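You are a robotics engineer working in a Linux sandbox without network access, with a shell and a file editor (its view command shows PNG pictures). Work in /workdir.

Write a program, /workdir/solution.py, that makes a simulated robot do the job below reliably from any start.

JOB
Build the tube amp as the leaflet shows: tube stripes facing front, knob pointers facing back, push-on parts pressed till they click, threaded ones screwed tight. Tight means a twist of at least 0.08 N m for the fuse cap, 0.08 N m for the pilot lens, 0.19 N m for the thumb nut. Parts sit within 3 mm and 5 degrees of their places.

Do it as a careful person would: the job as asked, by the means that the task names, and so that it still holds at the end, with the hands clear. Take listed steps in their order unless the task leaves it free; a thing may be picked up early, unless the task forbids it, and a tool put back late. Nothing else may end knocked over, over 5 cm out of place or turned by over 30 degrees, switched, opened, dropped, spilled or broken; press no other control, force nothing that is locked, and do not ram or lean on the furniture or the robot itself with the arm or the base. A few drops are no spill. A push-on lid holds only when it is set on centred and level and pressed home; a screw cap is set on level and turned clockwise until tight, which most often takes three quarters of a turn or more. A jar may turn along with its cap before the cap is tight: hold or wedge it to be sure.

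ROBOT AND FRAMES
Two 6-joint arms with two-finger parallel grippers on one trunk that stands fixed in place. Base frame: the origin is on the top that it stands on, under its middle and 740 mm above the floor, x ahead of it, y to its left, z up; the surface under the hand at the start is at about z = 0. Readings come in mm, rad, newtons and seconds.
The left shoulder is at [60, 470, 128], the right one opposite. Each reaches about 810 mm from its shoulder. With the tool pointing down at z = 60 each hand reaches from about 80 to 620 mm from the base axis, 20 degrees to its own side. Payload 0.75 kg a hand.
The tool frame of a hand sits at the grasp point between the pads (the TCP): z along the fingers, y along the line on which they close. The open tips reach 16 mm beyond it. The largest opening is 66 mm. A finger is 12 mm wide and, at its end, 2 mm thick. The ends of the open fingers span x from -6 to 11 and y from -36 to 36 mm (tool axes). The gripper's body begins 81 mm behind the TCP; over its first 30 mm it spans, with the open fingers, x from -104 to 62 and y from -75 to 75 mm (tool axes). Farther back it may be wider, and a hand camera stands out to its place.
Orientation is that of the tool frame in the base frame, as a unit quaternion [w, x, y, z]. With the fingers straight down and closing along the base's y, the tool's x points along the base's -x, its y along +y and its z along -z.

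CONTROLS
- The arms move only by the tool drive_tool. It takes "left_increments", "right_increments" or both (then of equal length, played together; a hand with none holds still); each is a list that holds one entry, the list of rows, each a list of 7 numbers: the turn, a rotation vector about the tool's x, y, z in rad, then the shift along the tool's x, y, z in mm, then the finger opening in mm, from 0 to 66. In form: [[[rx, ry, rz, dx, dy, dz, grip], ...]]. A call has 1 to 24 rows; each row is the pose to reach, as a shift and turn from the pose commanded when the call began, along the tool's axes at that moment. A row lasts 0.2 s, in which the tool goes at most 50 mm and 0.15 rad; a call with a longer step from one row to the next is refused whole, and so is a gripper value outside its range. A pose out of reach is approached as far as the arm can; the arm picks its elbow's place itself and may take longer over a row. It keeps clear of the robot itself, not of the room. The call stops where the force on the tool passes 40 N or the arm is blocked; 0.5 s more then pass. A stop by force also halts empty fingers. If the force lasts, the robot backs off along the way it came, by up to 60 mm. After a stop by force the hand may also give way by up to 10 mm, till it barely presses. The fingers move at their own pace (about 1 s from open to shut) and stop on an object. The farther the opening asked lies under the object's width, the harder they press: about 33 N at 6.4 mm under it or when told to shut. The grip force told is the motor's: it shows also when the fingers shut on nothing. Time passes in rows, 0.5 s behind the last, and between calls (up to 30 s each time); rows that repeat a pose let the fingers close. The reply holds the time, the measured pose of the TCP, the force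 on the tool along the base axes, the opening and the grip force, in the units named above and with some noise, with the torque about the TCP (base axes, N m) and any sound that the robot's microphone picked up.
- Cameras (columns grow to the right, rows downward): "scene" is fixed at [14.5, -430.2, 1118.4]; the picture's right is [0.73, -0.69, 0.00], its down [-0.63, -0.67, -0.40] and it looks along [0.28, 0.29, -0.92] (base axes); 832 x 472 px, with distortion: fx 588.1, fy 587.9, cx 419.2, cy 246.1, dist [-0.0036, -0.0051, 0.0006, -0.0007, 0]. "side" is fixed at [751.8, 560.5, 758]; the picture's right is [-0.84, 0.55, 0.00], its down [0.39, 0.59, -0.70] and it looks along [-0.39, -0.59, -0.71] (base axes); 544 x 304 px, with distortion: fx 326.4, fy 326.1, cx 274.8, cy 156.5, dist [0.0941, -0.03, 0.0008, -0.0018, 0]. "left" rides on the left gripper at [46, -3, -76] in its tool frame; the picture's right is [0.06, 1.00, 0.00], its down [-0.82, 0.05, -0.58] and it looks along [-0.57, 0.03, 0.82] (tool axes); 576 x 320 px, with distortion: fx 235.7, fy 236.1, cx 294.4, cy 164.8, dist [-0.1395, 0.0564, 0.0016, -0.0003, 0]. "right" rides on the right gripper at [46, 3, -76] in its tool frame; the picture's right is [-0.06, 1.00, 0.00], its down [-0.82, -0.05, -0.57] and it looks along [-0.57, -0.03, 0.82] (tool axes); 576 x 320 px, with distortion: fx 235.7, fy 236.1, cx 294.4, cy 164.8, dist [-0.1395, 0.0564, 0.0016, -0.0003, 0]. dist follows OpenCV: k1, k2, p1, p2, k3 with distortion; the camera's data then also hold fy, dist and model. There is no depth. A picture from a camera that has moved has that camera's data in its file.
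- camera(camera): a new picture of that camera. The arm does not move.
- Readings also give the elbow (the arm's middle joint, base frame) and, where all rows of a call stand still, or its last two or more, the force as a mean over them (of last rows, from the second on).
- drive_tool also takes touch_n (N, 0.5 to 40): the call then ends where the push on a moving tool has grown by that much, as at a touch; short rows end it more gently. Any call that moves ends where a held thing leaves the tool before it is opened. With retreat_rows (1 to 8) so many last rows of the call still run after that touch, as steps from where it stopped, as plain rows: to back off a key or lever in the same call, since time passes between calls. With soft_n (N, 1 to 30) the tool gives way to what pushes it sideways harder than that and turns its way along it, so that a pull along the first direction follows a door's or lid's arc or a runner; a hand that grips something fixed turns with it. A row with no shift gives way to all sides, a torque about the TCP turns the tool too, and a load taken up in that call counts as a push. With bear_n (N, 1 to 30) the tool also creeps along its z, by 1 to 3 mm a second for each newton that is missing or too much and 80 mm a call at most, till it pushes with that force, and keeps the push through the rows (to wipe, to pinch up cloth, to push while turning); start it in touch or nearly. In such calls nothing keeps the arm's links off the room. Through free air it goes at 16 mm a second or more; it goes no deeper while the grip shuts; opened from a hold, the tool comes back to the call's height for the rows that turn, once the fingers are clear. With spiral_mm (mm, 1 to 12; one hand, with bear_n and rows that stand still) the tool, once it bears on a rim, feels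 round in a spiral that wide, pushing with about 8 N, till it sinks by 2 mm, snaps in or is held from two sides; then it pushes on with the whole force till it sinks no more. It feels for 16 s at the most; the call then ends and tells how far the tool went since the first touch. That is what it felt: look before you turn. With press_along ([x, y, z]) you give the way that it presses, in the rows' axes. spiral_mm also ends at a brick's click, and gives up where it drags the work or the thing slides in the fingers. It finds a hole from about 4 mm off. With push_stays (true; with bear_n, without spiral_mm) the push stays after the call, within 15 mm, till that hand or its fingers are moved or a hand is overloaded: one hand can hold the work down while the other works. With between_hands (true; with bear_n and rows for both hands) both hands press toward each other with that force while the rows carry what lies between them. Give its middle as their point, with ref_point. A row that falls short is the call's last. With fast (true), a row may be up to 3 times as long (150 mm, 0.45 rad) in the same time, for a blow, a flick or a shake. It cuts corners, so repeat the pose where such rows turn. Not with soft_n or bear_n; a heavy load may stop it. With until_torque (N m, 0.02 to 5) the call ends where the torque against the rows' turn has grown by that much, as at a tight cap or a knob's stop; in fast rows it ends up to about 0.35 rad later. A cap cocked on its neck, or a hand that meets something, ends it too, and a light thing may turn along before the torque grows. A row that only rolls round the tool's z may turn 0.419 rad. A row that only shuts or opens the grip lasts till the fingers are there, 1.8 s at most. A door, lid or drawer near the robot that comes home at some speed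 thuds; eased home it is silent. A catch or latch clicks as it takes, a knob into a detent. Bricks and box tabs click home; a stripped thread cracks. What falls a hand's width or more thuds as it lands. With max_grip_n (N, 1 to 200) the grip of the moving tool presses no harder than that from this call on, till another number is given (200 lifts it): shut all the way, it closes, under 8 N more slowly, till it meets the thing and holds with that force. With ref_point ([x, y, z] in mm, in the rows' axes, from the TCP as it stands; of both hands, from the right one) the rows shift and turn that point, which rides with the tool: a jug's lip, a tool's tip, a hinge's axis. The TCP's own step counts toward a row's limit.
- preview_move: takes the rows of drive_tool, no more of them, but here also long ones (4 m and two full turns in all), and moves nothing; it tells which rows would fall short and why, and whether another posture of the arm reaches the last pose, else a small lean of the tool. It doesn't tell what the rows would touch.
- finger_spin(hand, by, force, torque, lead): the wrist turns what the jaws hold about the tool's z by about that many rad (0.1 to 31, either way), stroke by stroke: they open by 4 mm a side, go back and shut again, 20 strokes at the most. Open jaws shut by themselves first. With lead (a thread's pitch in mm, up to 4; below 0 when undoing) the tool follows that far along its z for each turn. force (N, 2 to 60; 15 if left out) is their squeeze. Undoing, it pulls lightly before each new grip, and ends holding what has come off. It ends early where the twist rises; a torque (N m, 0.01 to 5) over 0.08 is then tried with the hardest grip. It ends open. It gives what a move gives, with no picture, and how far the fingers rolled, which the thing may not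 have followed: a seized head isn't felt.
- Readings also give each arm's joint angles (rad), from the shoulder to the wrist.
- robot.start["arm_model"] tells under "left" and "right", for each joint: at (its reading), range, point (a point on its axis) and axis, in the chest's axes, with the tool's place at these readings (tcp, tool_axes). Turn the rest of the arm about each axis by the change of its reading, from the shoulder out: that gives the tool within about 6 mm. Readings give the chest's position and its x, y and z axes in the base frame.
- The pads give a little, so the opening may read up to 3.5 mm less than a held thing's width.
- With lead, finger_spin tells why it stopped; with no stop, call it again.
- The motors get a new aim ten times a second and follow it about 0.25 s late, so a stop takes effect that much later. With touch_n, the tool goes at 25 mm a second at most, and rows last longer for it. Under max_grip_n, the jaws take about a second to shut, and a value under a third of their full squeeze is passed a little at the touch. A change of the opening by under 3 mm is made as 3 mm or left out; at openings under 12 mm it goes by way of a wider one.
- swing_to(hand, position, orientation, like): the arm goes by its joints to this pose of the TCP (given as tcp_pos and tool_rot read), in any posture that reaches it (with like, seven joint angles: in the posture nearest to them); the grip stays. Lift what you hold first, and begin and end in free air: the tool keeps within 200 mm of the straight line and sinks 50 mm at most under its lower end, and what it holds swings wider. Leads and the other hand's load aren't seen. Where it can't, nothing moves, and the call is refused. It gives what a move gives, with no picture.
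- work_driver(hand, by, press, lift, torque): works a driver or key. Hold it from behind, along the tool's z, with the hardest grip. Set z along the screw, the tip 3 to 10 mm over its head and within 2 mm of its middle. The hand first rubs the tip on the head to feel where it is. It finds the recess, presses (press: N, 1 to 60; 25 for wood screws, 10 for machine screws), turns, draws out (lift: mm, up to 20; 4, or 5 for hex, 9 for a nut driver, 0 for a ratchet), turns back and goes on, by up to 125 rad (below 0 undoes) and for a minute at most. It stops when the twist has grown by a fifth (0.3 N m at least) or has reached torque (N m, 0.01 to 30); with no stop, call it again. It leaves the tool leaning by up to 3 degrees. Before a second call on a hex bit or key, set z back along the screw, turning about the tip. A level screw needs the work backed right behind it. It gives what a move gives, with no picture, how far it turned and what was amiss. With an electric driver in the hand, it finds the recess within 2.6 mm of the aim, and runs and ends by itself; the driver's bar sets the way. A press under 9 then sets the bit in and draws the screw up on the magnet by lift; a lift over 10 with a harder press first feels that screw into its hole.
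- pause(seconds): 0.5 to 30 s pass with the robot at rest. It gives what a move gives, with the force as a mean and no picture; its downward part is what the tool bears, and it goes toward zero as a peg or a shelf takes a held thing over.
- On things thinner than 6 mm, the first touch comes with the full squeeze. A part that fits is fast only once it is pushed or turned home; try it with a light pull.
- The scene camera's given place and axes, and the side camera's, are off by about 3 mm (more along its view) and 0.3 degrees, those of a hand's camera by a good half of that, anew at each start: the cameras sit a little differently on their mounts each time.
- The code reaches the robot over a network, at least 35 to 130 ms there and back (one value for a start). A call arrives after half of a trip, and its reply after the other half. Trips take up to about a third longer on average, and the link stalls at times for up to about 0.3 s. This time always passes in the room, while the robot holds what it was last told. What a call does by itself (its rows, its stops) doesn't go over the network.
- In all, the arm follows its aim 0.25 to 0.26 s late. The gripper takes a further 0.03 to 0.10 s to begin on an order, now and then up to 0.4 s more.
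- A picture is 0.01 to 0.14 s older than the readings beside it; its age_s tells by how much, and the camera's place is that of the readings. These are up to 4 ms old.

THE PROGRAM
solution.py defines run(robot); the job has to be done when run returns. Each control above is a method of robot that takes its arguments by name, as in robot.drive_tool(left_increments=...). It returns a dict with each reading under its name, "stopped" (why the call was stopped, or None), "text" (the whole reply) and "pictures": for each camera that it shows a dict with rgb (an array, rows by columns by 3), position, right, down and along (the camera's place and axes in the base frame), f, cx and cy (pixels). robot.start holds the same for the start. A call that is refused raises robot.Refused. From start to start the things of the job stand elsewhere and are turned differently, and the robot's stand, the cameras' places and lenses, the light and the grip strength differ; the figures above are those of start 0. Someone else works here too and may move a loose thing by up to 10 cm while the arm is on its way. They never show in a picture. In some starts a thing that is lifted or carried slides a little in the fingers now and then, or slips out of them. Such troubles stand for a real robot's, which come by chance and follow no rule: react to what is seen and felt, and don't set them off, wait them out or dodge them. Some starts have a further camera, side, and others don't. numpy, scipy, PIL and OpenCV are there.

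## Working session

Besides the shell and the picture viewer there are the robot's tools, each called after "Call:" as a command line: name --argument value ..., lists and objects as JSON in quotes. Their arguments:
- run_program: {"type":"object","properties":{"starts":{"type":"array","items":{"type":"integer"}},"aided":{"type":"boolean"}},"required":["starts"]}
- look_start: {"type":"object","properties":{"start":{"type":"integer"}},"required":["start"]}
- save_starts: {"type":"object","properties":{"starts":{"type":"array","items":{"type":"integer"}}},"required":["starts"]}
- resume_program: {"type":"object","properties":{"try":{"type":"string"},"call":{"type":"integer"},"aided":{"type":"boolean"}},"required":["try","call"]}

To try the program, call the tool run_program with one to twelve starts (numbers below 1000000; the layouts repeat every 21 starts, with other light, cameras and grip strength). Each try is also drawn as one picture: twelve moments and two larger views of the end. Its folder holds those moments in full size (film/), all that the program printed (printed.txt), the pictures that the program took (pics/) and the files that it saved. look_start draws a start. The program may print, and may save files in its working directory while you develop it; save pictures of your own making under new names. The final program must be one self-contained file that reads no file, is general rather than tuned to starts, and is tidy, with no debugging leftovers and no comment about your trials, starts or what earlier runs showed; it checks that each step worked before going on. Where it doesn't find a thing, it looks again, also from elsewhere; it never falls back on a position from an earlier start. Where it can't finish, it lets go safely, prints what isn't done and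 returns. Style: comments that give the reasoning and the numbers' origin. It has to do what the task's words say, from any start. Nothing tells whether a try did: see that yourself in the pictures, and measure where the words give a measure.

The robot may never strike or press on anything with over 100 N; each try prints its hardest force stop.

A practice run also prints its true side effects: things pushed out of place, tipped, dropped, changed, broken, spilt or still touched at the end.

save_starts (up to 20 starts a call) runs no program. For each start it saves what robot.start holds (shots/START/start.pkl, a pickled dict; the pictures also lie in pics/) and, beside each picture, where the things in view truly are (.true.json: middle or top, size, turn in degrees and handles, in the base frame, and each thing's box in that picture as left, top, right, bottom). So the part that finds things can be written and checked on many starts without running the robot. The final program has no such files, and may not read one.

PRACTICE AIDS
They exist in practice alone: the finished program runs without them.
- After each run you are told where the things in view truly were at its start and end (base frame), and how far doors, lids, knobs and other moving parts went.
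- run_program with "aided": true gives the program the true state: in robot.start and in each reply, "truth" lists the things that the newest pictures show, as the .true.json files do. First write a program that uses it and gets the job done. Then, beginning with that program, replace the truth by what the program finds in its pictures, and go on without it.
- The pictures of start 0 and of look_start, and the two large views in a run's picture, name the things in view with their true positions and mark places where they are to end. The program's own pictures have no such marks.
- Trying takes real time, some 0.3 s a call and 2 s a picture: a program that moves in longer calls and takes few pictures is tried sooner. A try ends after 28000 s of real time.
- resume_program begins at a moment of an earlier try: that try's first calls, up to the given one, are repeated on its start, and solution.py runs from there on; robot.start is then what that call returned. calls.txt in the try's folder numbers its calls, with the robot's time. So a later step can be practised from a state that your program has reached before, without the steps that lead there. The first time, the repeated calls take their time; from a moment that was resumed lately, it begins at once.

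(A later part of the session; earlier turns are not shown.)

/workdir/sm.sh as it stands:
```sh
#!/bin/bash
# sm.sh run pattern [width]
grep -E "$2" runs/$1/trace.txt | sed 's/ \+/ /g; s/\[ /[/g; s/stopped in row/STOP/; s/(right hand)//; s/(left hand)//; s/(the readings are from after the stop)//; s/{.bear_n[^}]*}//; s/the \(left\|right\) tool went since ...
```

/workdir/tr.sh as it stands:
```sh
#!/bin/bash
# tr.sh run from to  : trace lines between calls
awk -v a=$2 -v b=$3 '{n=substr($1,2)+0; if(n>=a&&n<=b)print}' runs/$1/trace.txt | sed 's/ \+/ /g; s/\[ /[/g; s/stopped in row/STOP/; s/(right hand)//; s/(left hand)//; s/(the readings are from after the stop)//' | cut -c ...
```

Call:
run_program --starts '[105,117,118,119,122,123,124,125]' --aided true

```text
start 105: the program ran to its end; ended at 2254 s after 1121 calls; force stops 0; side effects: none; picture: runs/035_start105/film.png
truly, at the start (base frame, mm): amp chassis middle [307.0, -47.0, 90.0], turned 5.0 degrees; tube guard middle [351.0, -458.0, 24.0], turned -1.0 degrees; small tube middle [244.0, 307.0, 38.0], turned -90.0 degrees; tube shield middle [435.0, 213.0, 23.0], turned -47.0 degrees; small tube middle [244.0, 245.0, 38.0], turned -90.0 degrees; tube shield middle [427.0, 325.0, 23.0], turned 166.0 degrees; small tube middle [244.0, 183.0, 38.0], turned -90.0 degrees; tube shield middle [372.0, 183.0, 39.0], turned -90.0 degrees; power tube middle [308.0, 245.0, 56.0], turned -65.0 degrees; power tube middle [308.0, 183.0, 56.0], turned -125.0 degrees; rectifier tube middle [308.0, 307.0, 52.0], turned -75.0 degrees; filter capacitor middle [398.0, 279.0, 22.0], turned 79.0 degrees; filter capacitor middle [432.0, 157.0, 22.0], turned 144.0 degrees; amp knob middle [257.0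, -329.0, 17.0], turned -141.0 degrees; amp knob middle [317.0, -330.0, 17.0], turned -61.0 degrees; amp knob middle [377.0, -330.0, 17.0], turned -21.0 degrees
truly, at the end (base frame, mm): amp chassis middle [307.0, -47.0, 90.0], turned 5.0 degrees; tube guard middle [306.0, -47.0, 164.0], turned 5.0 degrees; small tube middle [255.0, -112.0, 86.0], turned 101.0 degrees; tube shield middle [255.0, -112.0, 87.0], turned 97.0 degrees; small tube middle [301.0, -108.0, 86.0], turned 135.0 degrees; tube shield middle [301.0, -108.0, 87.0], turned 81.0 degrees; small tube middle [209.0, -116.0, 86.0], turned -119.0 degrees; tube shield middle [209.0, -116.0, 87.0], turned -134.0 degrees; power tube middle [249.0, -52.0, 103.0], turned 5.0 degrees; power tube middle [307.0, -47.0, 103.0], turned 3.0 degrees; rectifier tube middle [365.0, -42.0, 99.0], turned 3.0 degrees; filter capacitor middle [272.0, 24.0, 94.0], turned 63.0 degrees; filter capacitor middle [329.0, 29.0, 94.0], turned 24.0 degrees; amp knob middle [425.0, -109.0, 68.0], turned 6.0 degrees; amp knob middle [386.0, -112.0, 68.0], turned 5.0 degrees; amp knob middle [347.0, -116.0, 68.0], turned 4.0 degrees
['18@1119'] 20 cpu 193 wall 3492

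start 117: the program ran to its end; ended at 2773 s after 1390 calls; force stops 0; side effects: none; picture: runs/035_start117/film.png
truly, at the start (base frame, mm): amp chassis middle [355.0, -6.0, 90.0], turned 6.0 degrees; tube guard middle [346.0, -469.0, 24.0], turned 5.0 degrees; small tube middle [231.0, 308.0, 38.0], turned -87.0 degrees; tube shield middle [408.0, 285.0, 23.0], turned -143.0 degrees; small tube middle [234.0, 246.0, 38.0], turned -87.0 degrees; tube shield middle [353.0, 303.0, 23.0], turned -32.0 degrees; small tube middle [237.0, 184.0, 38.0], turned -87.0 degrees; tube shield middle [364.0, 190.0, 39.0], turned -87.0 degrees; power tube middle [298.0, 249.0, 56.0], turned -62.0 degrees; power tube middle [301.0, 187.0, 56.0], turned -122.0 degrees; rectifier tube middle [295.0, 311.0, 52.0], turned -72.0 degrees; filter capacitor middle [413.0, 351.0, 22.0], turned -105.0 degrees; filter capacitor middle [433.0, 186.0, 22.0], turned -91.0 degrees; amp knob middle [254.0, -344.0, 17.0], turned -167.0 degrees; amp knob middle [301.0, -344.0, 17.0], turned -55.0 degrees; amp knob middle [361.0, -339.0, 17.0], turned -15.0 degrees
truly, at the end (base frame, mm): amp chassis middle [355.0, -6.0, 90.0], turned 6.0 degrees; tube guard middle [355.0, -7.0, 164.0], turned 6.0 degrees; small tube middle [304.0, -72.0, 86.0], turned 151.0 degrees; tube shield middle [304.0, -72.0, 87.0], turned 159.0 degrees; small tube middle [258.0, -76.0, 86.0], turned -177.0 degrees; tube shield middle [349.0, -67.0, 87.0], turned 42.0 degrees; small tube middle [349.0, -67.0, 86.0], turned -60.0 degrees; tube shield middle [258.0, -76.0, 87.0], turned -50.0 degrees; power tube middle [355.0, -6.0, 103.0], turned 5.0 degrees; power tube middle [298.0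, -12.0, 103.0], turned 6.0 degrees; rectifier tube middle [413.0, 0.0, 99.0], turned 7.0 degrees; filter capacitor middle [319.0, 65.0, 94.0], turned 8.0 degrees; filter capacitor middle [377.0, 70.0, 94.0], turned 69.0 degrees; amp knob middle [396.0, -74.0, 68.0], turned 8.0 degrees; amp knob middle [435.0, -70.0, 68.0], turned 6.0 degrees; amp knob middle [474.0, -67.0, 68.0], turned 6.0 degrees
[882] Trouble: the right arm was stopped on its way: stopped in row 1 (right hand): the held thing left the tool; the commanded pose is now the measured one
['18@1388'] 20 cpu 234 wall 4059

start 118: the program ran to its end; ended at 2414 s after 1126 calls; force stops 2, the hardest at 44 N; side effects: none; picture: runs/035_start118/film.png
truly, at the start (base frame, mm): amp chassis middle [325.0, -75.0, 90.0], turned -90.0 degrees; tube guard middle [340.0, -455.0, 24.0], turned 0.0 degrees; small tube middle [244.0, 307.0, 38.0], turned -90.0 degrees; tube shield middle [388.0, 326.0, 23.0], turned 80.0 degrees; small tube middle [244.0, 245.0, 38.0], turned -90.0 degrees; tube shield middle [372.0, 245.0, 39.0], turned -90.0 degrees; small tube middle [244.0, 183.0, 38.0], turned -90.0 degrees; tube shield middle [380.0, 139.0, 22.0], turned -123.0 degrees; power tube middle [308.0, 245.0, 56.0], turned -65.0 degrees; power tube middle [308.0, 183.0, 56.0], turned -125.0 degrees; rectifier tube middle [308.0, 307.0, 52.0], turned -75.0 degrees; filter capacitor middle [459.0, 283.0, 22.0], turned -77.0 degrees; filter capacitor middle [460.0, 150.0, 22.0], turned -18.0 degrees; amp knob middle [245.0, -327.0, 17.0], turned -140.0 degrees; amp knob middle [305.0, -327.0, 17.0], turned -60.0 degrees; amp knob middle [355.0, -338.0, 17.0], turned 104.0 degrees
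truly, at the end (base frame, mm): amp chassis middle [325.0, -75.0, 90.0], turned -90.0 degrees; tube guard middle [326.0, -74.0, 164.0], turned 90.0 degrees; small tube middle [265.0, -63.0, 86.0], turned 132.0 degrees; tube shield middle [265.0, 29.0, 87.0], turned 178.0 degrees; small tube middle [265.0, -17.0, 86.0], turned -155.0 degrees; tube shield middle [265.0, -17.0, 87.0], turned -177.0 degrees; small tube middle [265.0, 29.0, 86.0], turned -64.0 degrees; tube shield middle [265.0, -63.0, 87.0], turned 107.0 degrees; power tube middle [325.0, -75.0, 103.0], turned -89.0 degrees; power tube middle [325.0, -17.0, 103.0], turned -91.0 degrees; rectifier tube middle [325.0, -133.0, 99.0], turned -91.0 degrees; filter capacitor middle [399.0, -46.0, 94.0], turned 53.0 degrees; filter capacitor middle [399.0, -104.0, 94.0], turned -93.0 degrees; amp knob middle [253.0, -109.0, 68.0], turned -90.0 degrees; amp knob middle [253.0, -187.0, 68.0], turned -91.0 degrees; amp knob middle [253.0, -148.0, 68.0], turned -93.0 degrees
[845] Trouble: the thumb nut is not where it seemed to be.
['18@1123'] 20 cpu 221 wall 3762

start 119: the program ran to its end; ended at 2816 s after 1379 calls; force stops 0; side effects: none; picture: runs/035_start119/film.png
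truly, at the start (base frame, mm): amp chassis middle [356.0, -45.0, 90.0], turned -178.0 degrees; tube guard middle [340.0, -455.0, 24.0], turned 0.0 degrees; small tube middle [248.0, 308.0, 38.0], turned -97.0 degrees; tube shield middle [375.0, 292.0, 39.0], turned -97.0 degrees; small tube middle [241.0, 246.0, 38.0], turned -97.0 degrees; tube shield middle [368.0, 231.0, 39.0], turned -97.0 degrees; small tube middle [233.0, 185.0, 38.0], turned -97.0 degrees; tube shield middle [421.0, 150.0, 23.0], turned -7.0 degrees; power tube middle [304.0, 238.0, 56.0], turned -72.0 degrees; power tube middle [296.0, 177.0, 56.0], turned -132.0 degrees; rectifier tube middle [312.0, 300.0, 52.0], turned -82.0 degrees; filter capacitor middle [445.0, 285.0, 22.0], turned 124.0 degrees; filter capacitor middle [445.0, 204.0, 22.0], turned -179.0 degrees; amp knob middle [245.0, -327.0, 17.0], turned -140.0 degrees; amp knob middle [305.0, -327.0, 17.0], turned -60.0 degrees; amp knob middle [365.0, -327.0, 17.0], turned -20.0 degrees
truly, at the end (base frame, mm): amp chassis middle [356.0, -45.0, 90.0], turned -178.0 degrees; tube guard middle [356.0, -44.0, 164.0], turned -178.0 degrees; small tube middle [366.0, 16.0, 86.0], turned -152.0 degrees; tube shield middle [412.0, 17.0, 87.0], turned -111.0 degrees; small tube middle [458.0, 19.0, 86.0], turned -90.0 degrees; tube shield middle [458.0, 19.0, 87.0], turned 135.0 degrees; small tube middle [412.0, 17.0, 86.0], turned -156.0 degrees; tube shield middle [366.0, 16.0, 87.0], turned 179.0 degrees; power tube middle [356.0, -45.0, 103.0], turned -179.0 degrees; power tube middle [414.0, -43.0, 103.0], turned -180.0 degrees; rectifier tube middle [298.0, -47.0, 99.0], turned -177.0 degrees; filter capacitor middle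 [329.0, -120.0, 94.0], turned 87.0 degrees; filter capacitor middle [387.0, -118.0, 94.0], turned 126.0 degrees; amp knob middle [241.0, 24.0, 68.0], turned -178.0 degrees; amp knob middle [319.0, 26.0, 68.0], turned -178.0 degrees; amp knob middle [280.0, 25.0, 68.0], turned -178.0 degrees
[477] Trouble: the knob faces the wrong way.
['18@1377'] 20 cpu 235 wall 4045

start 122: the program ran to its end; ended at 3317 s after 1665 calls; force stops 0; side effects: none; picture: runs/035_start122/film.png
truly, at the start (base frame, mm): amp chassis middle [382.0, -22.0, 90.0], turned -175.0 degrees; tube guard middle [340.0, -455.0, 24.0], turned 0.0 degrees; small tube middle [241.0, 313.0, 38.0], turned -92.0 degrees; tube shield middle [410.0, 161.0, 23.0], turned 0.0 degrees; small tube middle [239.0, 251.0, 38.0], turned -92.0 degrees; tube shield middle [401.0, 281.0, 23.0], turned -142.0 degrees; small tube middle [237.0, 189.0, 38.0], turned -92.0 degrees; tube shield middle [365.0, 185.0, 39.0], turned -92.0 degrees; power tube middle [303.0, 249.0, 56.0], turned -67.0 degrees; power tube middle [301.0, 187.0, 56.0], turned -127.0 degrees; rectifier tube middle [305.0, 311.0, 52.0], turned -77.0 degrees; filter capacitor middle [401.0, 480.0, 14.0], turned -79.0 degrees; filter capacitor middle [430.0, 213.0, 46.0], turned -92.0 degrees; amp knob middle [245.0, -327.0, 17.0], turned -140.0 degrees; amp knob middle [305.0, -327.0, 17.0], turned -60.0 degrees; amp knob middle [365.0, -327.0, 17.0], turned -20.0 degrees
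truly, at the end (base frame, mm): amp chassis middle [382.0, -22.0, 90.0], turned -175.0 degrees; tube guard middle [383.0, -22.0, 164.0], turned -175.0 degrees; small tube middle [481.0, 47.0, 86.0], turned -74.0 degrees; tube shield middle [389.0, 39.0, 87.0], turned 88.0 degrees; small tube middle [435.0, 43.0, 86.0], turned -43.0 degrees; tube shield middle [481.0, 47.0, 87.0], turned -116.0 degrees; small tube middle [389.0, 39.0, 86.0], turned -22.0 degrees; tube shield middle [435.0, 43.0, 87.0], turned -131.0 degrees; power tube middle [440.0, -16.0, 103.0], turned -173.0 degrees; power tube middle [382.0, -22.0, 103.0], turned -175.0 degrees; rectifier tube middle [325.0, -27.0, 99.0], turned -173.0 degrees; filter capacitor middle [360.0, -98.0, 94.0], turned -82.0 degrees; filter capacitor middle [418.0, -93.0, 94.0], turned -53.0 degrees; amp knob middle [303.0, 44.0, 68.0], turned -172.0 degrees; amp knob middle [264.0, 40.0, 68.0], turned -174.0 degrees; amp knob middle [342.0, 47.0, 68.0], turned -175.0 degrees
[143] Trouble: the fuse cap is not where it seemed to be.
[962] Trouble: the right arm does not get to its place.
[1043] Trouble: the left arm does not get to its place.
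[1140] Trouble: the left arm can't go straight there.
[1168] Trouble: the right arm can't go straight there.
['18@1663'] 20 cpu 262 wall 4749

start 123: the program ran to its end; ended at 3433 s after 1551 calls; force stops 0; side effects: none; picture: runs/035_start123/film.png
truly, at the start (base frame, mm): amp chassis middle [320.0, -77.0, 90.0], turned -90.0 degrees; tube guard middle [350.0, -460.0, 24.0], turned -3.0 degrees; small tube middle [244.0, 307.0, 38.0], turned -90.0 degrees; tube shield middle [446.0, 325.0, 23.0], turned -175.0 degrees; small tube middle [244.0, 245.0, 38.0], turned -90.0 degrees; tube shield middle [438.0, 123.0, 15.0], turned -105.0 degrees; small tube middle [244.0, 183.0, 38.0], turned -90.0 degrees; tube shield middle [386.0, 179.0, 23.0], turned -93.0 degrees; power tube middle [308.0, 245.0, 56.0], turned -65.0 degrees; power tube middle [308.0, 183.0, 56.0], turned -125.0 degrees; rectifier tube middle [308.0, 307.0, 52.0], turned -75.0 degrees; filter capacitor middle [400.0, 335.0, 22.0], turned 33.0 degrees; filter capacitor middle [365.0, 279.0, 22.0], turned 120.0 degrees; amp knob middle [261.0, -328.0, 17.0], turned -143.0 degrees; amp knob middle [321.0, -331.0, 17.0], turned -63.0 degrees; amp knob middle [381.0, -334.0, 17.0], turned -23.0 degrees
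truly, at the end (base frame, mm): amp chassis middle [320.0, -77.0, 90.0], turned -90.0 degrees; tube guard middle [319.0, -76.0, 164.0], turned -90.0 degrees; small tube middle [260.0, -65.0, 86.0], turned 117.0 degrees; tube shield middle [260.0, -65.0, 87.0], turned -159.0 degrees; small tube middle [260.0, -19.0, 86.0], turned 21.0 degrees; tube shield middle [260.0, -19.0, 87.0], turned -111.0 degrees; small tube middle [260.0, 27.0, 86.0], turned -57.0 degrees; tube shield middle [260.0, 27.0, 89.0], turned -43.0 degrees; power tube middle [320.0, -19.0, 103.0], turned -90.0 degrees; power tube middle [320.0, -77.0, 103.0], turned -91.0 degrees; rectifier tube middle [320.0, -135.0, 99.0], turned -90.0 degrees; filter capacitor middle [394.0, -48.0, 94.0], turned -18.0 degrees; filter capacitor middle [394.0, -106.0, 94.0], turned -47.0 degrees; amp knob middle [248.0, -189.0, 68.0], turned -89.0 degrees; amp knob middle [248.0, -150.0, 68.0], turned -93.0 degrees; amp knob middle [248.0, -111.0, 68.0], turned -89.0 degrees
[139] Trouble: the fuse cap is not where it seemed to be.
[458] Trouble: the knob is not where it seemed to be.
[515] Trouble: the knob is not where it seemed to be.
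[582] Trouble: the knob is not where it seemed to be.
[1356] Trouble: no thumb nut is to be seen.
['18@1549'] 20 cpu 354 wall 4811

start 124: the program ran to its end; ended at 2673 s after 1312 calls; force stops 1, the hardest at 45 N; side effects: none; picture: runs/035_start124/film.png
truly, at the start (base frame, mm): amp chassis middle [285.0, -42.0, 90.0], turned -7.0 degrees; tube guard middle [341.0, -447.0, 24.0], turned -1.0 degrees; small tube middle [244.0, 307.0, 38.0], turned -90.0 degrees; tube shield middle [378.0, 341.0, 23.0], turned 91.0 degrees; small tube middle [244.0, 245.0, 38.0], turned -90.0 degrees; tube shield middle [443.0, 329.0, 23.0], turned -128.0 degrees; small tube middle [244.0, 183.0, 38.0], turned -90.0 degrees; tube shield middle [398.0, 147.0, 23.0], turned 55.0 degrees; power tube middle [308.0, 245.0, 56.0], turned -65.0 degrees; power tube middle [308.0, 183.0, 56.0], turned -125.0 degrees; rectifier tube middle [308.0, 307.0, 52.0], turned -75.0 degrees; filter capacitor middle [391.0, 238.0, 22.0], turned -50.0 degrees; filter capacitor middle [158.0, 359.0, 14.0], turned -4.0 degrees; amp knob middle [248.0, -318.0, 17.0], turned -141.0 degrees; amp knob middle [308.0, -319.0, 17.0], turned -61.0 degrees; amp knob middle [368.0, -320.0, 17.0], turned -21.0 degrees
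truly, at the end (base frame, mm): amp chassis middle [285.0, -42.0, 90.0], turned -7.0 degrees; tube guard middle [286.0, -43.0, 164.0], turned 173.0 degrees; small tube middle [221.0, -96.0, 86.0], turned -164.0 degrees; tube shield middle [267.0, -100.0, 87.0], turned 37.0 degrees; small tube middle [267.0, -101.0, 86.0], turned -156.0 degrees; tube shield middle [221.0, -95.0, 89.0], turned 41.0 degrees; small tube middle [175.0, -90.0, 86.0], turned -134.0 degrees; tube shield middle [175.0, -90.0, 87.0], turned -140.0 degrees; power tube middle [228.0, -36.0, 103.0], turned -8.0 degrees; power tube middle [285.0, -42.0, 103.0], turned -3.0 degrees; rectifier tube middle [343.0, -49.0, 99.0], turned -11.0 degrees; filter capacitor middle [265.0, 35.0, 94.0], turned 38.0 degrees; filter capacitor middle [323.0, 28.0, 94.0], turned -93.0 degrees; amp knob middle [311.0, -117.0, 68.0], turned -6.0 degrees; amp knob middle [350.0, -122.0, 68.0], turned -7.0 degrees; amp knob middle [388.0, -126.0, 68.0], turned -7.0 degrees
[859] Trouble: the right arm does not get to its place.
['18@1310'] 20 cpu 227 wall 4320

start 125: the program ran to its end; ended at 2361 s after 1136 calls; force stops 0; side effects: none; picture: runs/035_start125/film.png
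truly, at the start (base frame, mm): amp chassis middle [286.0, -33.0, 90.0], turned 14.0 degrees; tube guard middle [340.0, -405.0, 24.0], turned 0.0 degrees; small tube middle [229.0, 360.0, 38.0], turned -90.0 degrees; tube shield middle [378.0, 515.0, 15.0], turned 75.0 degrees; small tube middle [229.0, 298.0, 38.0], turned -90.0 degrees; tube shield middle [352.0, 237.0, 23.0], turned -113.0 degrees; small tube middle [229.0, 236.0, 38.0], turned -90.0 degrees; tube shield middle [419.0, 313.0, 23.0], turned -174.0 degrees; power tube middle [293.0, 298.0, 56.0], turned -65.0 degrees; power tube middle [293.0, 236.0, 56.0], turned -125.0 degrees; rectifier tube middle [293.0, 360.0, 52.0], turned -75.0 degrees; filter capacitor middle [366.0, 142.0, 14.0], turned 41.0 degrees; filter capacitor middle [423.0, 393.0, 22.0], turned -56.0 degrees; amp knob middle [245.0, -277.0, 17.0], turned -140.0 degrees; amp knob middle [305.0, -277.0, 17.0], turned -60.0 degrees; amp knob middle [365.0, -277.0, 17.0], turned -20.0 degrees
truly, at the end (base frame, mm): amp chassis middle [285.0, -33.0, 90.0], turned 14.0 degrees; tube guard middle [285.0, -33.0, 164.0], turned -166.0 degrees; small tube middle [199.0, -117.0, 86.0], turned -176.0 degrees; tube shield middle [199.0, -117.0, 87.0], turned -44.0 degrees; small tube middle [289.0, -94.0, 86.0], turned 14.0 degrees; tube shield middle [289.0, -94.0, 87.0], turned 129.0 degrees; small tube middle [244.0, -106.0, 86.0], turned 164.0 degrees; tube shield middle [244.0, -106.0, 87.0], turned 104.0 degrees; power tube middle [285.0, -33.0, 103.0], turned 13.0 degrees; power tube middle [229.0, -47.0, 103.0], turned 15.0 degrees; rectifier tube middle [342.0, -19.0, 99.0], turned 15.0 degrees; filter capacitor middle [295.0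, 46.0, 94.0], turned 165.0 degrees; filter capacitor middle [239.0, 31.0, 94.0], turned 72.0 degrees; amp knob middle [374.0, -85.0, 68.0], turned 14.0 degrees; amp knob middle [412.0, -76.0, 68.0], turned 13.0 degrees; amp knob middle [336.0, -95.0, 68.0], turned 13.0 degrees
['18@1134'] 20 cpu 201 wall 3594
```

```bash
cd /workdir && ./sm.sh 035_start123 "SEAT (8|9|10|11) |heard|CHECK_SEATED.*TRUE" 150 | awk '{n=substr($1,2)+0; if(n>700&&n<1100)print}'; echo; ./sm.sh 035_start124 "SEAT (8|9|10|11) |heard|CHECK_SEATED.*TRUE" 150 | awk '{n=substr($1,2)+0; if(n>500&&n<1150)print}'
```

```text
[708] r press>relax 2 t1675 p[111. -72.9 80.1] w20.8 F[1.1 0.8 -2.6] Tz-0.01/0.01 heard: snap
[711] CHECK_SEATED 0.2 rel[-0.1 -0. 0.2] tilt0.5 yaw2 TRUE-est [-1. -0. -0.2] tilt 0/1 yaw -1
[730] l push_on>press 7 t1714 p[-103.3 -59.4 97.9] w19.1 F[-5.4 12.3 16.8] Tz0.08/-0.14 heard: snap
[734] CHECK_SEATED 0.4 rel[0.1 0. 0.4] tilt0.2 yaw120 TRUE-est [-1.1 0.1 -0.4] tilt 0/0
[758] l push_on>press 7 t1764 p[-57.3 -58.2 101.7] w19.4 F[4.7 -13.8 18.2] Tz-0.06/0.14 heard: snap
[762] CHECK_SEATED 0.1 rel[-0. 0. 0.1] tilt0.5 yaw-160 TRUE-est [-1.2 0.2 -0.1] tilt 0/1
[789] l push_on>press 7 t1818 p[-11.3 -60.2 105.8] w19.7 F[1. 2.3 16.5] Tz-0.03/-0.03 heard: snap
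[793] CHECK_SEATED -0.1 rel[0.1 0. -0.1] tilt0.6 yaw-60 TRUE-est [-0.9 0.3 0.1] tilt 0/1
[793] SEAT 8 shield
[845] l set_in>relax 2 t1923 p[-105.6 -60.8 114.8] w29.1 F[1.3 -0.6 3.3] Tz0.07/-0.04 heard: pop
[846] l set_in>move_to 13 t1926 p[-106.7 -60.2 158.2] w29.1 F[-0.1 -0.7 -6.1] Tz-0.00/0.22 heard: snap
[863] CHECK_SEATED 1.3 rel[0.1 0.1 1.3] tilt0.1 yaw-20 TRUE-est [-1.1 0.1 0.7] tilt 0/0
[863] SEAT 9 shield
[917] l push_on>press 7 t2075 p[-56.6 -64.7 116.5] w29.1 F[-0.1 2.2 19.5] Tz0.12/-0.07 heard: snap
[921] CHECK_SEATED 0.5 rel[-0.1 0. 0.5] tilt0.0 yaw100 TRUE-est [-1. -0.1 -0.5] tilt 0/0
[921] SEAT 10 shield
[957] l push_on>press 7 t2159 p[-11.2 -62.2 112.9] w28.6 F[-0.8 11.8 24. ] Tz0.08/-0.22 heard: snap
[961] CHECK_SEATED 0.3 rel[0. 0. 0.3] tilt0.2 yaw70 TRUE-est [-1.1 -0. -0.3] tilt 0/0
[961] SEAT 11 capacitor
[1013] r push_on>press 7 t2270 p[-27. 77.2 125.1] w26.8 F[-2.7 -5.2 20.1] Tz-0.01/0.06 heard: snap
[1017] CHECK_SEATED -0.5 rel[0.1 0.1 -0.5] tilt0.9 yaw20 TRUE-est [-1.7 0.2 0.5] tilt 0/1
[1071] r push_on>press 7 t2396 p[33.9 76.6 116. ] w26.6 F[4.1 -2.3 23.3] Tz0.01/0.23 heard: snap
[1075] CHECK_SEATED 1.7 rel[-0.3 -0.3 1.7] tilt0.6 yaw-163 TRUE-est [-0.6 -0.6 -1.7] tilt 0/1

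[515] r push_on>press 4 t1149 p[-110.8 -63.4 87.2] w28.8 F[-1.4 1.9 -1. ] Tz0.06/-1.10 heard: snap | STOP 3 : the force on the tool passed its limit a
[519] CHECK_SEATED 0.2 rel[0.1 -0. 0.2] tilt0.1 yaw40 TRUE-est [0.4 -2.1 -0.2] tilt 0/0
[519] SEAT 9 shield
[552] l sink>feel_for_hole 2  t1235 p[-53.6 -54.8 111.1] w29.1 F[-2.8 4.7 -0.3] Tz-0.01/0.24 went: [0.5, -1.1, -0.6] | heard: pop | STOP 2 : it sank a
[553] l set_in>relax 1 t1236 p[-53.9 -55.1 111.6] w29.1 F[-2. 2. -2.2] Tz-0.03/0.03 heard: snap
[568] CHECK_SEATED 2.7 rel[0.3 1. 2.7] tilt4.7 yaw-121 TRUE-est [1.4 -0.2 -0.6] tilt 0/5
[568] SEAT 10 shield
[655] l push_on>press 7 t1417 p[-10.3 -55.4 104.8] w28.5 F[-0.4 2.3 30.5] Tz-0.18/-0.26 heard: snap
[659] CHECK_SEATED 1.0 rel[-0.1 -0. 1. ] tilt0.3 yaw-120 TRUE-est [1.1 -1. -1. ] tilt 0/0
[659] SEAT 11 capacitor
[707] l push_on>press 7 t1526 p[-28.3 77. 116.6] w26.7 F[-5. 5.1 28.7] Tz-0.23/0.19 heard: snap
[711] CHECK_SEATED 1.2 rel[0.2 -0.3 1.2] tilt1.0 yaw-121 TRUE-est [-0.3 -0. -1.2] tilt 0/1
[736] l push_on>press 7 t1577 p[28.1 77.9 116.4] w26.7 F[-1.6 3.6 25.6] Tz-0.02/-0.15 heard: snap
[740] CHECK_SEATED 0.3 rel[0.1 -0.2 0.3] tilt1.0 yaw-80 TRUE-est [-0.1 -0.1 -0.3] tilt 0/1
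[763] l push_on>press 7 t1630 p[-57.3 -0.2 123.2] w27.0 F[0.8 3.2 17.5] Tz0.08/-0.15 heard: snap
[767] CHECK_SEATED -0.2 rel[-0.1 -0.2 -0.2] tilt0.2 yaw-0 TRUE-est [0.4 -1. -0.3] tilt 0/0 yaw -1
[791] l push_on>press 7 t1678 p[-2.1 0.6 136.8] w27.0 F[-1.1 1.6 11.4] Tz-0.07/0.03 heard: snap
[795] CHECK_SEATED -0.5 rel[-0.1 -0.1 -0.5] tilt0.4 yaw0 TRUE-est [-0.4 -0.8 -0. ] tilt 0/0 yaw 4
[823] l push_on>press 11 t1742 p[58.1 -0.3 129.3] w27.0 F[-1.1 0.8 16.9] Tz-0.12/0.08 heard: snap
[827] CHECK_SEATED -1.1 rel[-0.1 0.2 -1.1] tilt0.9 yaw-0 TRUE-est [0.1 -0.5 0.6] tilt 0/1 yaw -4
[891] CHECK_SEATED -1.2 rel[0.2 -0.4 -1.2] tilt0.1 yaw180 TRUE-est [0.7 -1.6 1.2] tilt 0/0 yaw 0
```

```bash
cd /workdir && ./tr.sh 035_start123 826 863 175 | grep -v "  look\|\] look"; echo;  ./tr.sh 035_start124 540 568 175 | grep -v "\] look"
```

```text
[826] l grip>move_to 1 t1893 p[-259.6 -225.8 47.5] w39.0 F[1.2 -0.6 3.9] Tz0.04/-0.21 
[827] l grip>move_to 5 t1895 p[-260.2 -224.8 19.9] w39.0 F[1.1 -1.1 3.4] Tz0.07/-0.22 
[828] l grip>set_fingers 1 t1896 p[-260.4 -224.7 19.4] w29.1 F[-0.8 -1.7 4.2] Tz0.05/0.00 
[829] l pick>move_to 4 t1897 p[-260.1 -224. 39.9] w29.1 F[-1.2 -1. -7.1] Tz-0.05/0.22 
[830] l set_in>travel 20 t1902 p[-141.9 -122.8 148.4] w29.1 F[-5.7 5.6 -1.3] Tz-0.04/0.20 
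[831] l set_in>travel 14 t1905 p[-109.2 -59.5 169.5] w29.1 F[1.1 -0.6 4.3] Tz0.05/-0.24 
[832] SIGHT True 0.73 moved [3. -1.1 0.1 2.1 2.9 -0. ] TRUE-est [-0.2 1.1 0.8] tilt 0/0
[833] l lower>settle 2 t1907 p[-107.9 -60.1 162.1] w29.1 F[0. 0.1 2.9] Tz-0.04/-0.18 
[834] SIGHT True 0.77 moved [3. -1.4 -0. 1.5 2.3 1.1] TRUE-est [-0.1 1. 0.5] tilt 0/0
[835] l lower>settle 2 t1908 p[-106.8 -58.4 161.6] w29.1 F[-2.1 5.1 0.5] Tz-0.01/-0.21 
[836] l lower>settle 2 t1909 p[-106.5 -58.4 163.2] w29.1 F[5.9 -8.3 -0.3] Tz-0.01/0.12 
[837] l lower>settle 2 t1910 p[-107.1 -61. 161.5] w29.1 F[6.7 -8.2 -1.6] Tz-0.02/0.13 
[838] l lower>settle 2 t1911 p[-109.2 -59.5 163.2] w29.1 F[-0.2 -2. -6. ] Tz0.01/0.18 
[839] l lower>move_to 7 t1913 p[-107.3 -60.3 160.6] w29.1 F[1.8 0.6 4.6] Tz0.04/-0.24 
[840] l lower>sink 4 t1914 p[-108. -59.1 149.1] w29.1 F[-2.9 2.7 1.1] Tz-0.01/-0.01 
[841] l lower>move_to 12 t1917 p[-107.9 -58.6 117.5] w29.1 F[1.5 -0.5 3.8] Tz0.04/-0.25 
[842] SIGHT True 0.93 moved [-0. 0.2 -1.4 0.4 0.7 0.4] TRUE-est [-0.6 0.1 -0.3] tilt 0/0
[843] l lower>move_to 7 t1920 p[-106. -59.9 115.2] w29.1 F[1.4 2.7 9.8] Tz0.00/-0.20 
[844] l lower>sink 6 t1922 p[-105.6 -60.8 114.8] w29.1 F[2.5 -2.2 17.7] Tz0.12/-0.28 
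[845] l set_in>relax 2 t1923 p[-105.6 -60.8 114.8] w29.1 F[1.3 -0.6 3.3] Tz0.07/-0.04 heard: pop
[846] l set_in>move_to 13 t1926 p[-106.7 -60.2 158.2] w29.1 F[-0.1 -0.7 -6.1] Tz-0.00/0.22 heard: snap
[847] l lower>settle 2 t1927 p[-106.7 -60.6 164.1] w29.1 F[-0.1 -1.9 -7. ] Tz0.03/0.18 
[848] SIGHT True 0.76 moved [3.3 -1.5 -0.9 1.4 2.4 1.4] TRUE-est [-1.1 -0.1 -0.1] tilt 1/1
[849] l lower>settle 2 t1928 p[-106.4 -59.5 165.4] w29.1 F[-0.5 -1.7 2.2] Tz0.09/0.16 
[850] l lower>settle 2 t1929 p[-107.5 -60.9 162.6] w29.1 F[4.3 -4.6 1.5] Tz-0.02/-0.21 
[851] l lower>move_to 6 t1931 p[-107.7 -60. 157.7] w29.1 F[1.5 -0.9 5.2] Tz0.04/-0.23 
[852] l lower>sink 4 t1932 p[-107.2 -59.6 149.5] w29.1 F[-1.6 2.2 1.7] Tz-0.03/-0.11 
[853] l lower>move_to 12 t1935 p[-106.2 -61.3 117.3] w29.1 F[1. 0.1 3. ] Tz0.03/-0.23 
[854] SIGHT True 0.76 moved [4.4 -1.2 -4.1 1. 2.8 1.5] TRUE-est [-1.1 0.2 -0.1] tilt 1/0
[855] l lower>settle 2 t1937 p[-105.7 -58.7 119.2] w29.1 F[-2.5 0.6 2.8] Tz0.07/-0.09 
[856] l lower>settle 2 t1938 p[-107.1 -59.8 117.5] w29.1 F[5.2 -6.1 -1.8] Tz0.03/-0.21 
[857] l lower>move_to 7 t1940 p[-107.4 -60.9 115.1] w29.1 F[0.1 1. 8.2] Tz0.03/-0.25 
[858] l lower>sink 4 t1941 p[-106.5 -60.5 115. ] w29.1 F[-4. 10.1 14.2] Tz-0.04/-0.23 
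[859] l sink>feel_for_hole 2 {'bear_n': 8, 'spiral_mm': 2, 'press_along': [0.71, -0.0, 0.7]} t1951 p[-106.2 -59.4 106.8] w29.1 F[-0.5 2. 2. ] Tz0.00/0.09 the left tool went si
[860] l lower>sink 4 t1952 p[-106.5 -59.2 106.8] w29.1 F[-6.6 5.6 3.2] Tz-0.03/0.21 
[860] SET_IN rel[0.5 1.3 0.4] tilt0.5 yaw-20
[861] l open_and_rise>set_fingers 1 t1953 p[-106.2 -59.3 107.2] w39.0 F[2.6 -3.5 1.8] Tz0.05/-0.17 
[862] l open_and_rise>move_to 5 t1955 p[-105.9 -57.6 146.6] w39.0 F[0.7 -1.3 -5.7] Tz0.04/0.18 
[863] SIGHT True 0.94 moved [0.2 -0.1 0.1 0.2 0.1 0.7] rel[0.1 0.1 1.3] tilt0.1 yaw-20 TRUE-est [-1.1 0.1 0.7] tilt 0/0
[863] CHECK_SEATED 1.3 rel[0.1 0.1 1.3] tilt0.1 yaw-20 TRUE-est [-1.1 0.1 0.7] tilt 0/0
[863] SEAT 9 shield

[540] l lower>settle 2 t1212 p[-55.7 -52.8 158.9] w29.1 F[1.8 -2.1 3.7] Tz0.04/-0.19 
[541] SIGHT True 0.81 moved [-0.3 -0.1 -0. -0. 0.4 0.2] TRUE-est [0.6 -1.6 -0.1] tilt 0/1
[542] l lower>settle 2 t1213 p[-54.8 -52.6 158. ] w29.1 F[-0.7 -0.3 3.3] Tz0.04/0.18 
[543] l lower>move_to 6 t1215 p[-55.3 -52.9 152.2] w29.1 F[2.2 -1.2 3.4] Tz0.05/-0.22 
[544] l lower>move_to 14 t1218 p[-55.8 -53.2 114.4] w29.1 F[2.4 -0.7 4.3] Tz0.04/-0.21 
[545] SIGHT True 0.81 moved [0. -0. 1.5 0.1 0.6 0. ] TRUE-est [1. -1.2 0.2] tilt 0/0
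[546] l lower>settle 2 t1220 p[-54.9 -53.1 111.4] w29.1 F[6.3 -9.7 -0.7] Tz0.09/-0.26 
[547] l lower>settle 2 t1221 p[-55.2 -53.1 111.4] w29.1 F[6.6 -11.1 -1.4] Tz0.09/-0.29 
[548] l lower>settle 2 t1222 p[-56. -51.8 111.8] w29.1 F[1. -2.6 -6.3] Tz-0.04/0.07 
[549] l lower>settle 2 t1223 p[-56.5 -52.5 112.5] w29.1 F[-0.4 0.7 -4.3] Tz0.02/-0.19 
[550] l lower>move_to 6 t1224 p[-55. -53.1 112.2] w29.1 F[0.7 -2.4 3.4] Tz0.06/-0.24 
[551] l lower>sink 6 t1226 p[-54. -53.5 111.4] w29.1 F[-2.2 6.2 10.8] Tz-0.12/0.14 
[552] l sink>feel_for_hole 2 {'bear_n': 8, 'spiral_mm': 2, 'press_along': [0.87, 0.01, 0.5]} t1235 p[-53.6 -54.8 111.1] w29.1 F[-2.8 4.7 -0.3] Tz-0.01/0.24 the left tool went 
[553] l set_in>relax 1 t1236 p[-53.9 -55.1 111.6] w29.1 F[-2. 2. -2.2] Tz-0.03/0.03 heard: snap
[554] l set_in>move_to 13 t1239 p[-53.5 -55.4 161.3] w29.1 F[-1.1 -0.5 -6.3] Tz-0.01/0.21 
[555] l lower>settle 2 t1240 p[-54.9 -53. 161.5] w29.1 F[7.2 -11.6 -1.6] Tz-0.08/-0.13 
[556] l lower>settle 2 t1241 p[-55.5 -52.6 161. ] w29.1 F[1.5 -3. 1.2] Tz-0.04/0.23 
[557] SIGHT True 0.74 moved [0.8 0.2 0.1 -0.1 1. 0.8] TRUE-est [0.4 -0.9 0.2] tilt 1/0
[558] l lower>settle 2 t1242 p[-56.2 -53.3 161.3] w29.1 F[2.4 -2.7 0.1] Tz0.07/-0.19 
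[559] l lower>settle 2 t1243 p[-54.5 -52.5 161.2] w29.1 F[1.1 -2.5 3.3] Tz0.03/-0.11 
[560] l lower>settle 2 t1244 p[-56.6 -52.8 159.2] w29.1 F[2.6 -2.3 2.6] Tz0.05/-0.23 
[561] l lower>move_to 7 t1246 p[-55.4 -52.9 151.9] w29.1 F[1.6 -2.8 3.6] Tz0.04/-0.23 
[562] l lower>move_to 14 t1249 p[-56.7 -53.5 114.1] w29.1 F[2. -1.4 3.2] Tz0.06/-0.21 
[563] SIGHT True 0.85 moved [-0.6 0.2 -0. -0. 0.3 0. ] TRUE-est [0.6 -1.4 0.3] tilt 1/0
[564] l lower>move_to 7 t1252 p[-56.5 -53.7 104.7] w29.1 F[0.4 0.6 3.6] Tz0.03/-0.22 
[565] l lower>sink 6 t1253 p[-56.2 -54. 103.1] w29.1 F[-3.6 2.5 10.8] Tz-0.03/0.09 
[565] SET_IN rel[-0.7 -0.9 1.4] tilt0.3 yaw-120
[566] l open_and_rise>set_fingers 1 t1255 p[-56.1 -54.1 103.3] w39.3 F[0.1 -1.3 0.1] Tz0.05/0.05 
[567] l open_and_rise>move_to 5 t1257 p[-54. -54.1 132. ] w39.3 F[-0.2 0.5 -5.4] Tz-0.07/0.24 
[568] SIGHT True 0.83 moved [4.3 -1.7 -1. 0.4 1. 1.1] rel[0.3 1. 2.7] tilt4.7 yaw-121 TRUE-est [1.4 -0.2 -0.6] tilt 0/5
[568] CHECK_SEATED 2.7 rel[0.3 1. 2.7] tilt4.7 yaw-121 TRUE-est [1.4 -0.2 -0.6] tilt 0/5
[568] SEAT 10 shield
```

```bash
cd /workdir && ./tr.sh 035_start124 741 827 150 | grep -E "INSPECT|SIGHT|PLAN|SEAT|EXAM" | sed 's/TRUE-est//'; ./sm.sh 035_start119 "SEAT [2345] |Trouble|heard|CHECK_SEATED.*yaw.*yaw|PLAN knob" 150 | head -24
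```

```text
[745] EXAMINE power tube v2 [137, 32, 7]
[748] EXAMINE power tube v3 [137, 36, 70]
[748] INSPECT power tube@[303. 241. 70.] ax[-0. -0. 100.]  [-1.7 -0.4 -0.1] tilt 0/0 yaw -1
[748] PLAN power tube left cost 0.2 tilt 15/15 at [-0.6 0.2 60.4] to seat stroke 0.0
[750] SIGHT True 0.57 moved [5.3 0.8 -0. -1.6 7.8 0.7]  [-1.2 -0.4 -0.1] tilt 0/0 yaw -1
[757] SIGHT True 0.73 moved [0.1 -0.3 -0.4 0.4 -0.2 -0.2]  [-0.5 -2.1 0.3] tilt 0/1 yaw -1
[759] SIGHT True 0.65 moved [-0.2 0.2 -0.2 0. -0.4 -0.5]  [-0.1 -1.6 -0. ] tilt 0/0 yaw -1
[767] SIGHT True 0.67 moved [1.7 1.5 0.9 -0.2 0.8 -2.9] rel[-0.1 -0.2 -0.2] tilt0.2 yaw-0  [0.4 -1. -0.3] tilt 0/0 yaw -1
[767] CHECK_SEATED -0.2 rel[-0.1 -0.2 -0.2] tilt0.2 yaw-0  [0.4 -1. -0.3] tilt 0/0 yaw -1
[767] SEAT 14 power tube
[771] EXAMINE power tube v2 [137, 31, 70]
[771] INSPECT power tube@[302. 179. 69.] ax[-0. 0. 100.]  [-0.7 -0.8 0.2] tilt 0/0 yaw 1
[771] PLAN power tube left cost 0.2 tilt 15/15 at [-0.6 0.1 72.4] to seat stroke 2.1
[773] SIGHT True 0.70 moved [0.3 -0.4 0. 0.4 0.4 -0.5]  [-0.8 -1.1 0.3] tilt 0/0 yaw 1
[781] SIGHT True 0.69 moved [0.2 -0.1 1.2 1. -0.3 0.1]  [0.8 -1.6 0.3] tilt 1/1 yaw 2
[783] SIGHT True 0.69 moved [0.2 0.2 0.9 0. -0.1 -0.2]  [0.5 -0.6 0.1] tilt 0/0 yaw 4
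[795] SIGHT True 0.66 moved [0.3 2.4 0.1 -0.7 -0.3 -3. ] rel[-0.1 -0.1 -0.5] tilt0.4 yaw0  [-0.4 -0.8 -0. ] tilt 0/0 yaw 4
[795] CHECK_SEATED -0.5 rel[-0.1 -0.1 -0.5] tilt0.4 yaw0  [-0.4 -0.8 -0. ] tilt 0/0 yaw 4
[795] SEAT 15 rectifier
[801] EXAMINE rectifier v2 [139, 35, 13]
[804] EXAMINE rectifier v3 [139, 44, 68]
[804] INSPECT rectifier@[302. 304. 65.] ax[0. 0. 100.]  [-1.9 -0.4 0.4] tilt 0/0 yaw -2
[804] PLAN rectifier left cost 0.4 tilt 15/15 at [-0.6 0.3 64.4] to seat stroke 0.2
[807] SIGHT True 0.55 moved [6.1 -1.4 -0. 1.6 8. 1. ]  [-1.6 -0.3 0.3] tilt 0/0 yaw -2
[813] SIGHT True 0.67 moved [-0.2 0.1 -2.4 0. -0.5 0.1]  [0.1 -0.3 0.1] tilt 0/0 yaw -4
[817] SIGHT True 0.66 moved [0.1 0.2 -0.4 0. -0.2 -0.1]  [0. -0.5 0.8] tilt 1/0 yaw -3
[827] SIGHT True 0.64 moved [2.5 1.1 1. 0.1 1.2 -3.3] rel[-0.1 0.2 -1.1] tilt0.9 yaw-0  [0.1 -0.5 0.6] tilt 0/1 yaw -4
[827] CHECK_SEATED -1.1 rel[-0.1 0.2 -1.1] tilt0.9 yaw-0  [0.1 -0.5 0.6] tilt 0/1 yaw -4
[827] SEAT 16 guard
[395] SEAT 2 knob
[399] PLAN knob right cost 0.0 tilt 0/0 at [-0. 0. 14.5] to seat stroke 4.5
[435] r push_on>press 7 t969 p[38.7 -74.3 77. ] w19.9 F[-1.3 -0.3 27.6] Tz0.05/-0.06 heard: snap
[439] CHECK_SEATED 0.1 rel[-0.1 0. 0.1] tilt0.4 yaw0 TRUE-est [-0.7 1.3 -0.1] tilt 0/0 yaw -0
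[439] SEAT 3 knob
[443] PLAN knob right cost 0.0 tilt 0/0 at [-0. -0. 14.5] to seat stroke 0.2
[473] r push_on>press 7 t1037 p[75.7 -71.7 78.3] w20.3 F[-7.5 -12.9 21.4] Tz0.04/-0.03 heard: snap
[477] CHECK_SEATED -0.3 rel[-0.1 0. -0.3] tilt0.1 yaw5 TRUE-est [-0.6 1.7 0.3] tilt 0/0 yaw -0
[477] PRINT Trouble: the knob faces the wrong way.
[485] SEAT 3 knob
[489] PLAN knob right cost 0.0 tilt 0/0 at [0. 0. 14.5] to seat stroke 0.7
[500] r pick>move_to 5 t1100 p[71.9 -73.8 97.8] w21.0 F[-1.7 -3.4 -5.4] Tz0.05/-0.04 heard: pop
[511] r push_on>press 7 t1114 p[71.1 -74.6 80. ] w21.0 F[7.2 14.5 29.5] Tz-0.02/0.01 heard: snap
[515] CHECK_SEATED -0.0 rel[0.1 0. -0. ] tilt0.3 yaw0 TRUE-est [-0.4 1.6 0. ] tilt 0/0 yaw -0
[515] SEAT 4 knob
[520] PLAN knob right cost 0.0 tilt 0/0 at [-0. 0. 14.5] to seat stroke 1.7
[543] r push_on>press 11 t1175 p[113.9 -73.6 79.4] w21.0 F[-4.7 -7.7 19.4] Tz-0.01/0.02 heard: snap
[547] CHECK_SEATED 0.1 rel[-0. 0.1 0.1] tilt0.4 yaw0 TRUE-est [-0.7 2.1 -0.1] tilt 0/0 yaw -0
[547] SEAT 5 small tube
[570] l push_on>press 11 t1226 p[-103.7 -58.5 90.8] w19.2 F[2.9 -6.2 18.8] Tz-0.00/0.02 heard: snap
[595] l push_on>press 7 t1270 p[-57.2 -59.6 103.9] w19.2 F[-4.1 3.8 21. ] Tz0.05/0.06 heard: snap
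[621] l sink>feel_for_hole 2  t1323 p[-13.2 -58.6 91.6] w19.6 F[-3.6 5.9 -5.1] Tz0.08/-0.05 went: [1.1, -0.6, -4.9] | heard: snap | STOP 2 : it sank a
[653] l push_on>press 7 t1381 p[-101.7 -60.2 93.3] w28.7 F[-3.5 2.4 15.7] Tz-0.03/-0.02 heard: snap
[684] l push_on>press 4 t1436 p[-56.8 -59.3 88.6] w28.7 F[6.1 -11. 31.4] Tz-0.02/0.10 heard: snap
```

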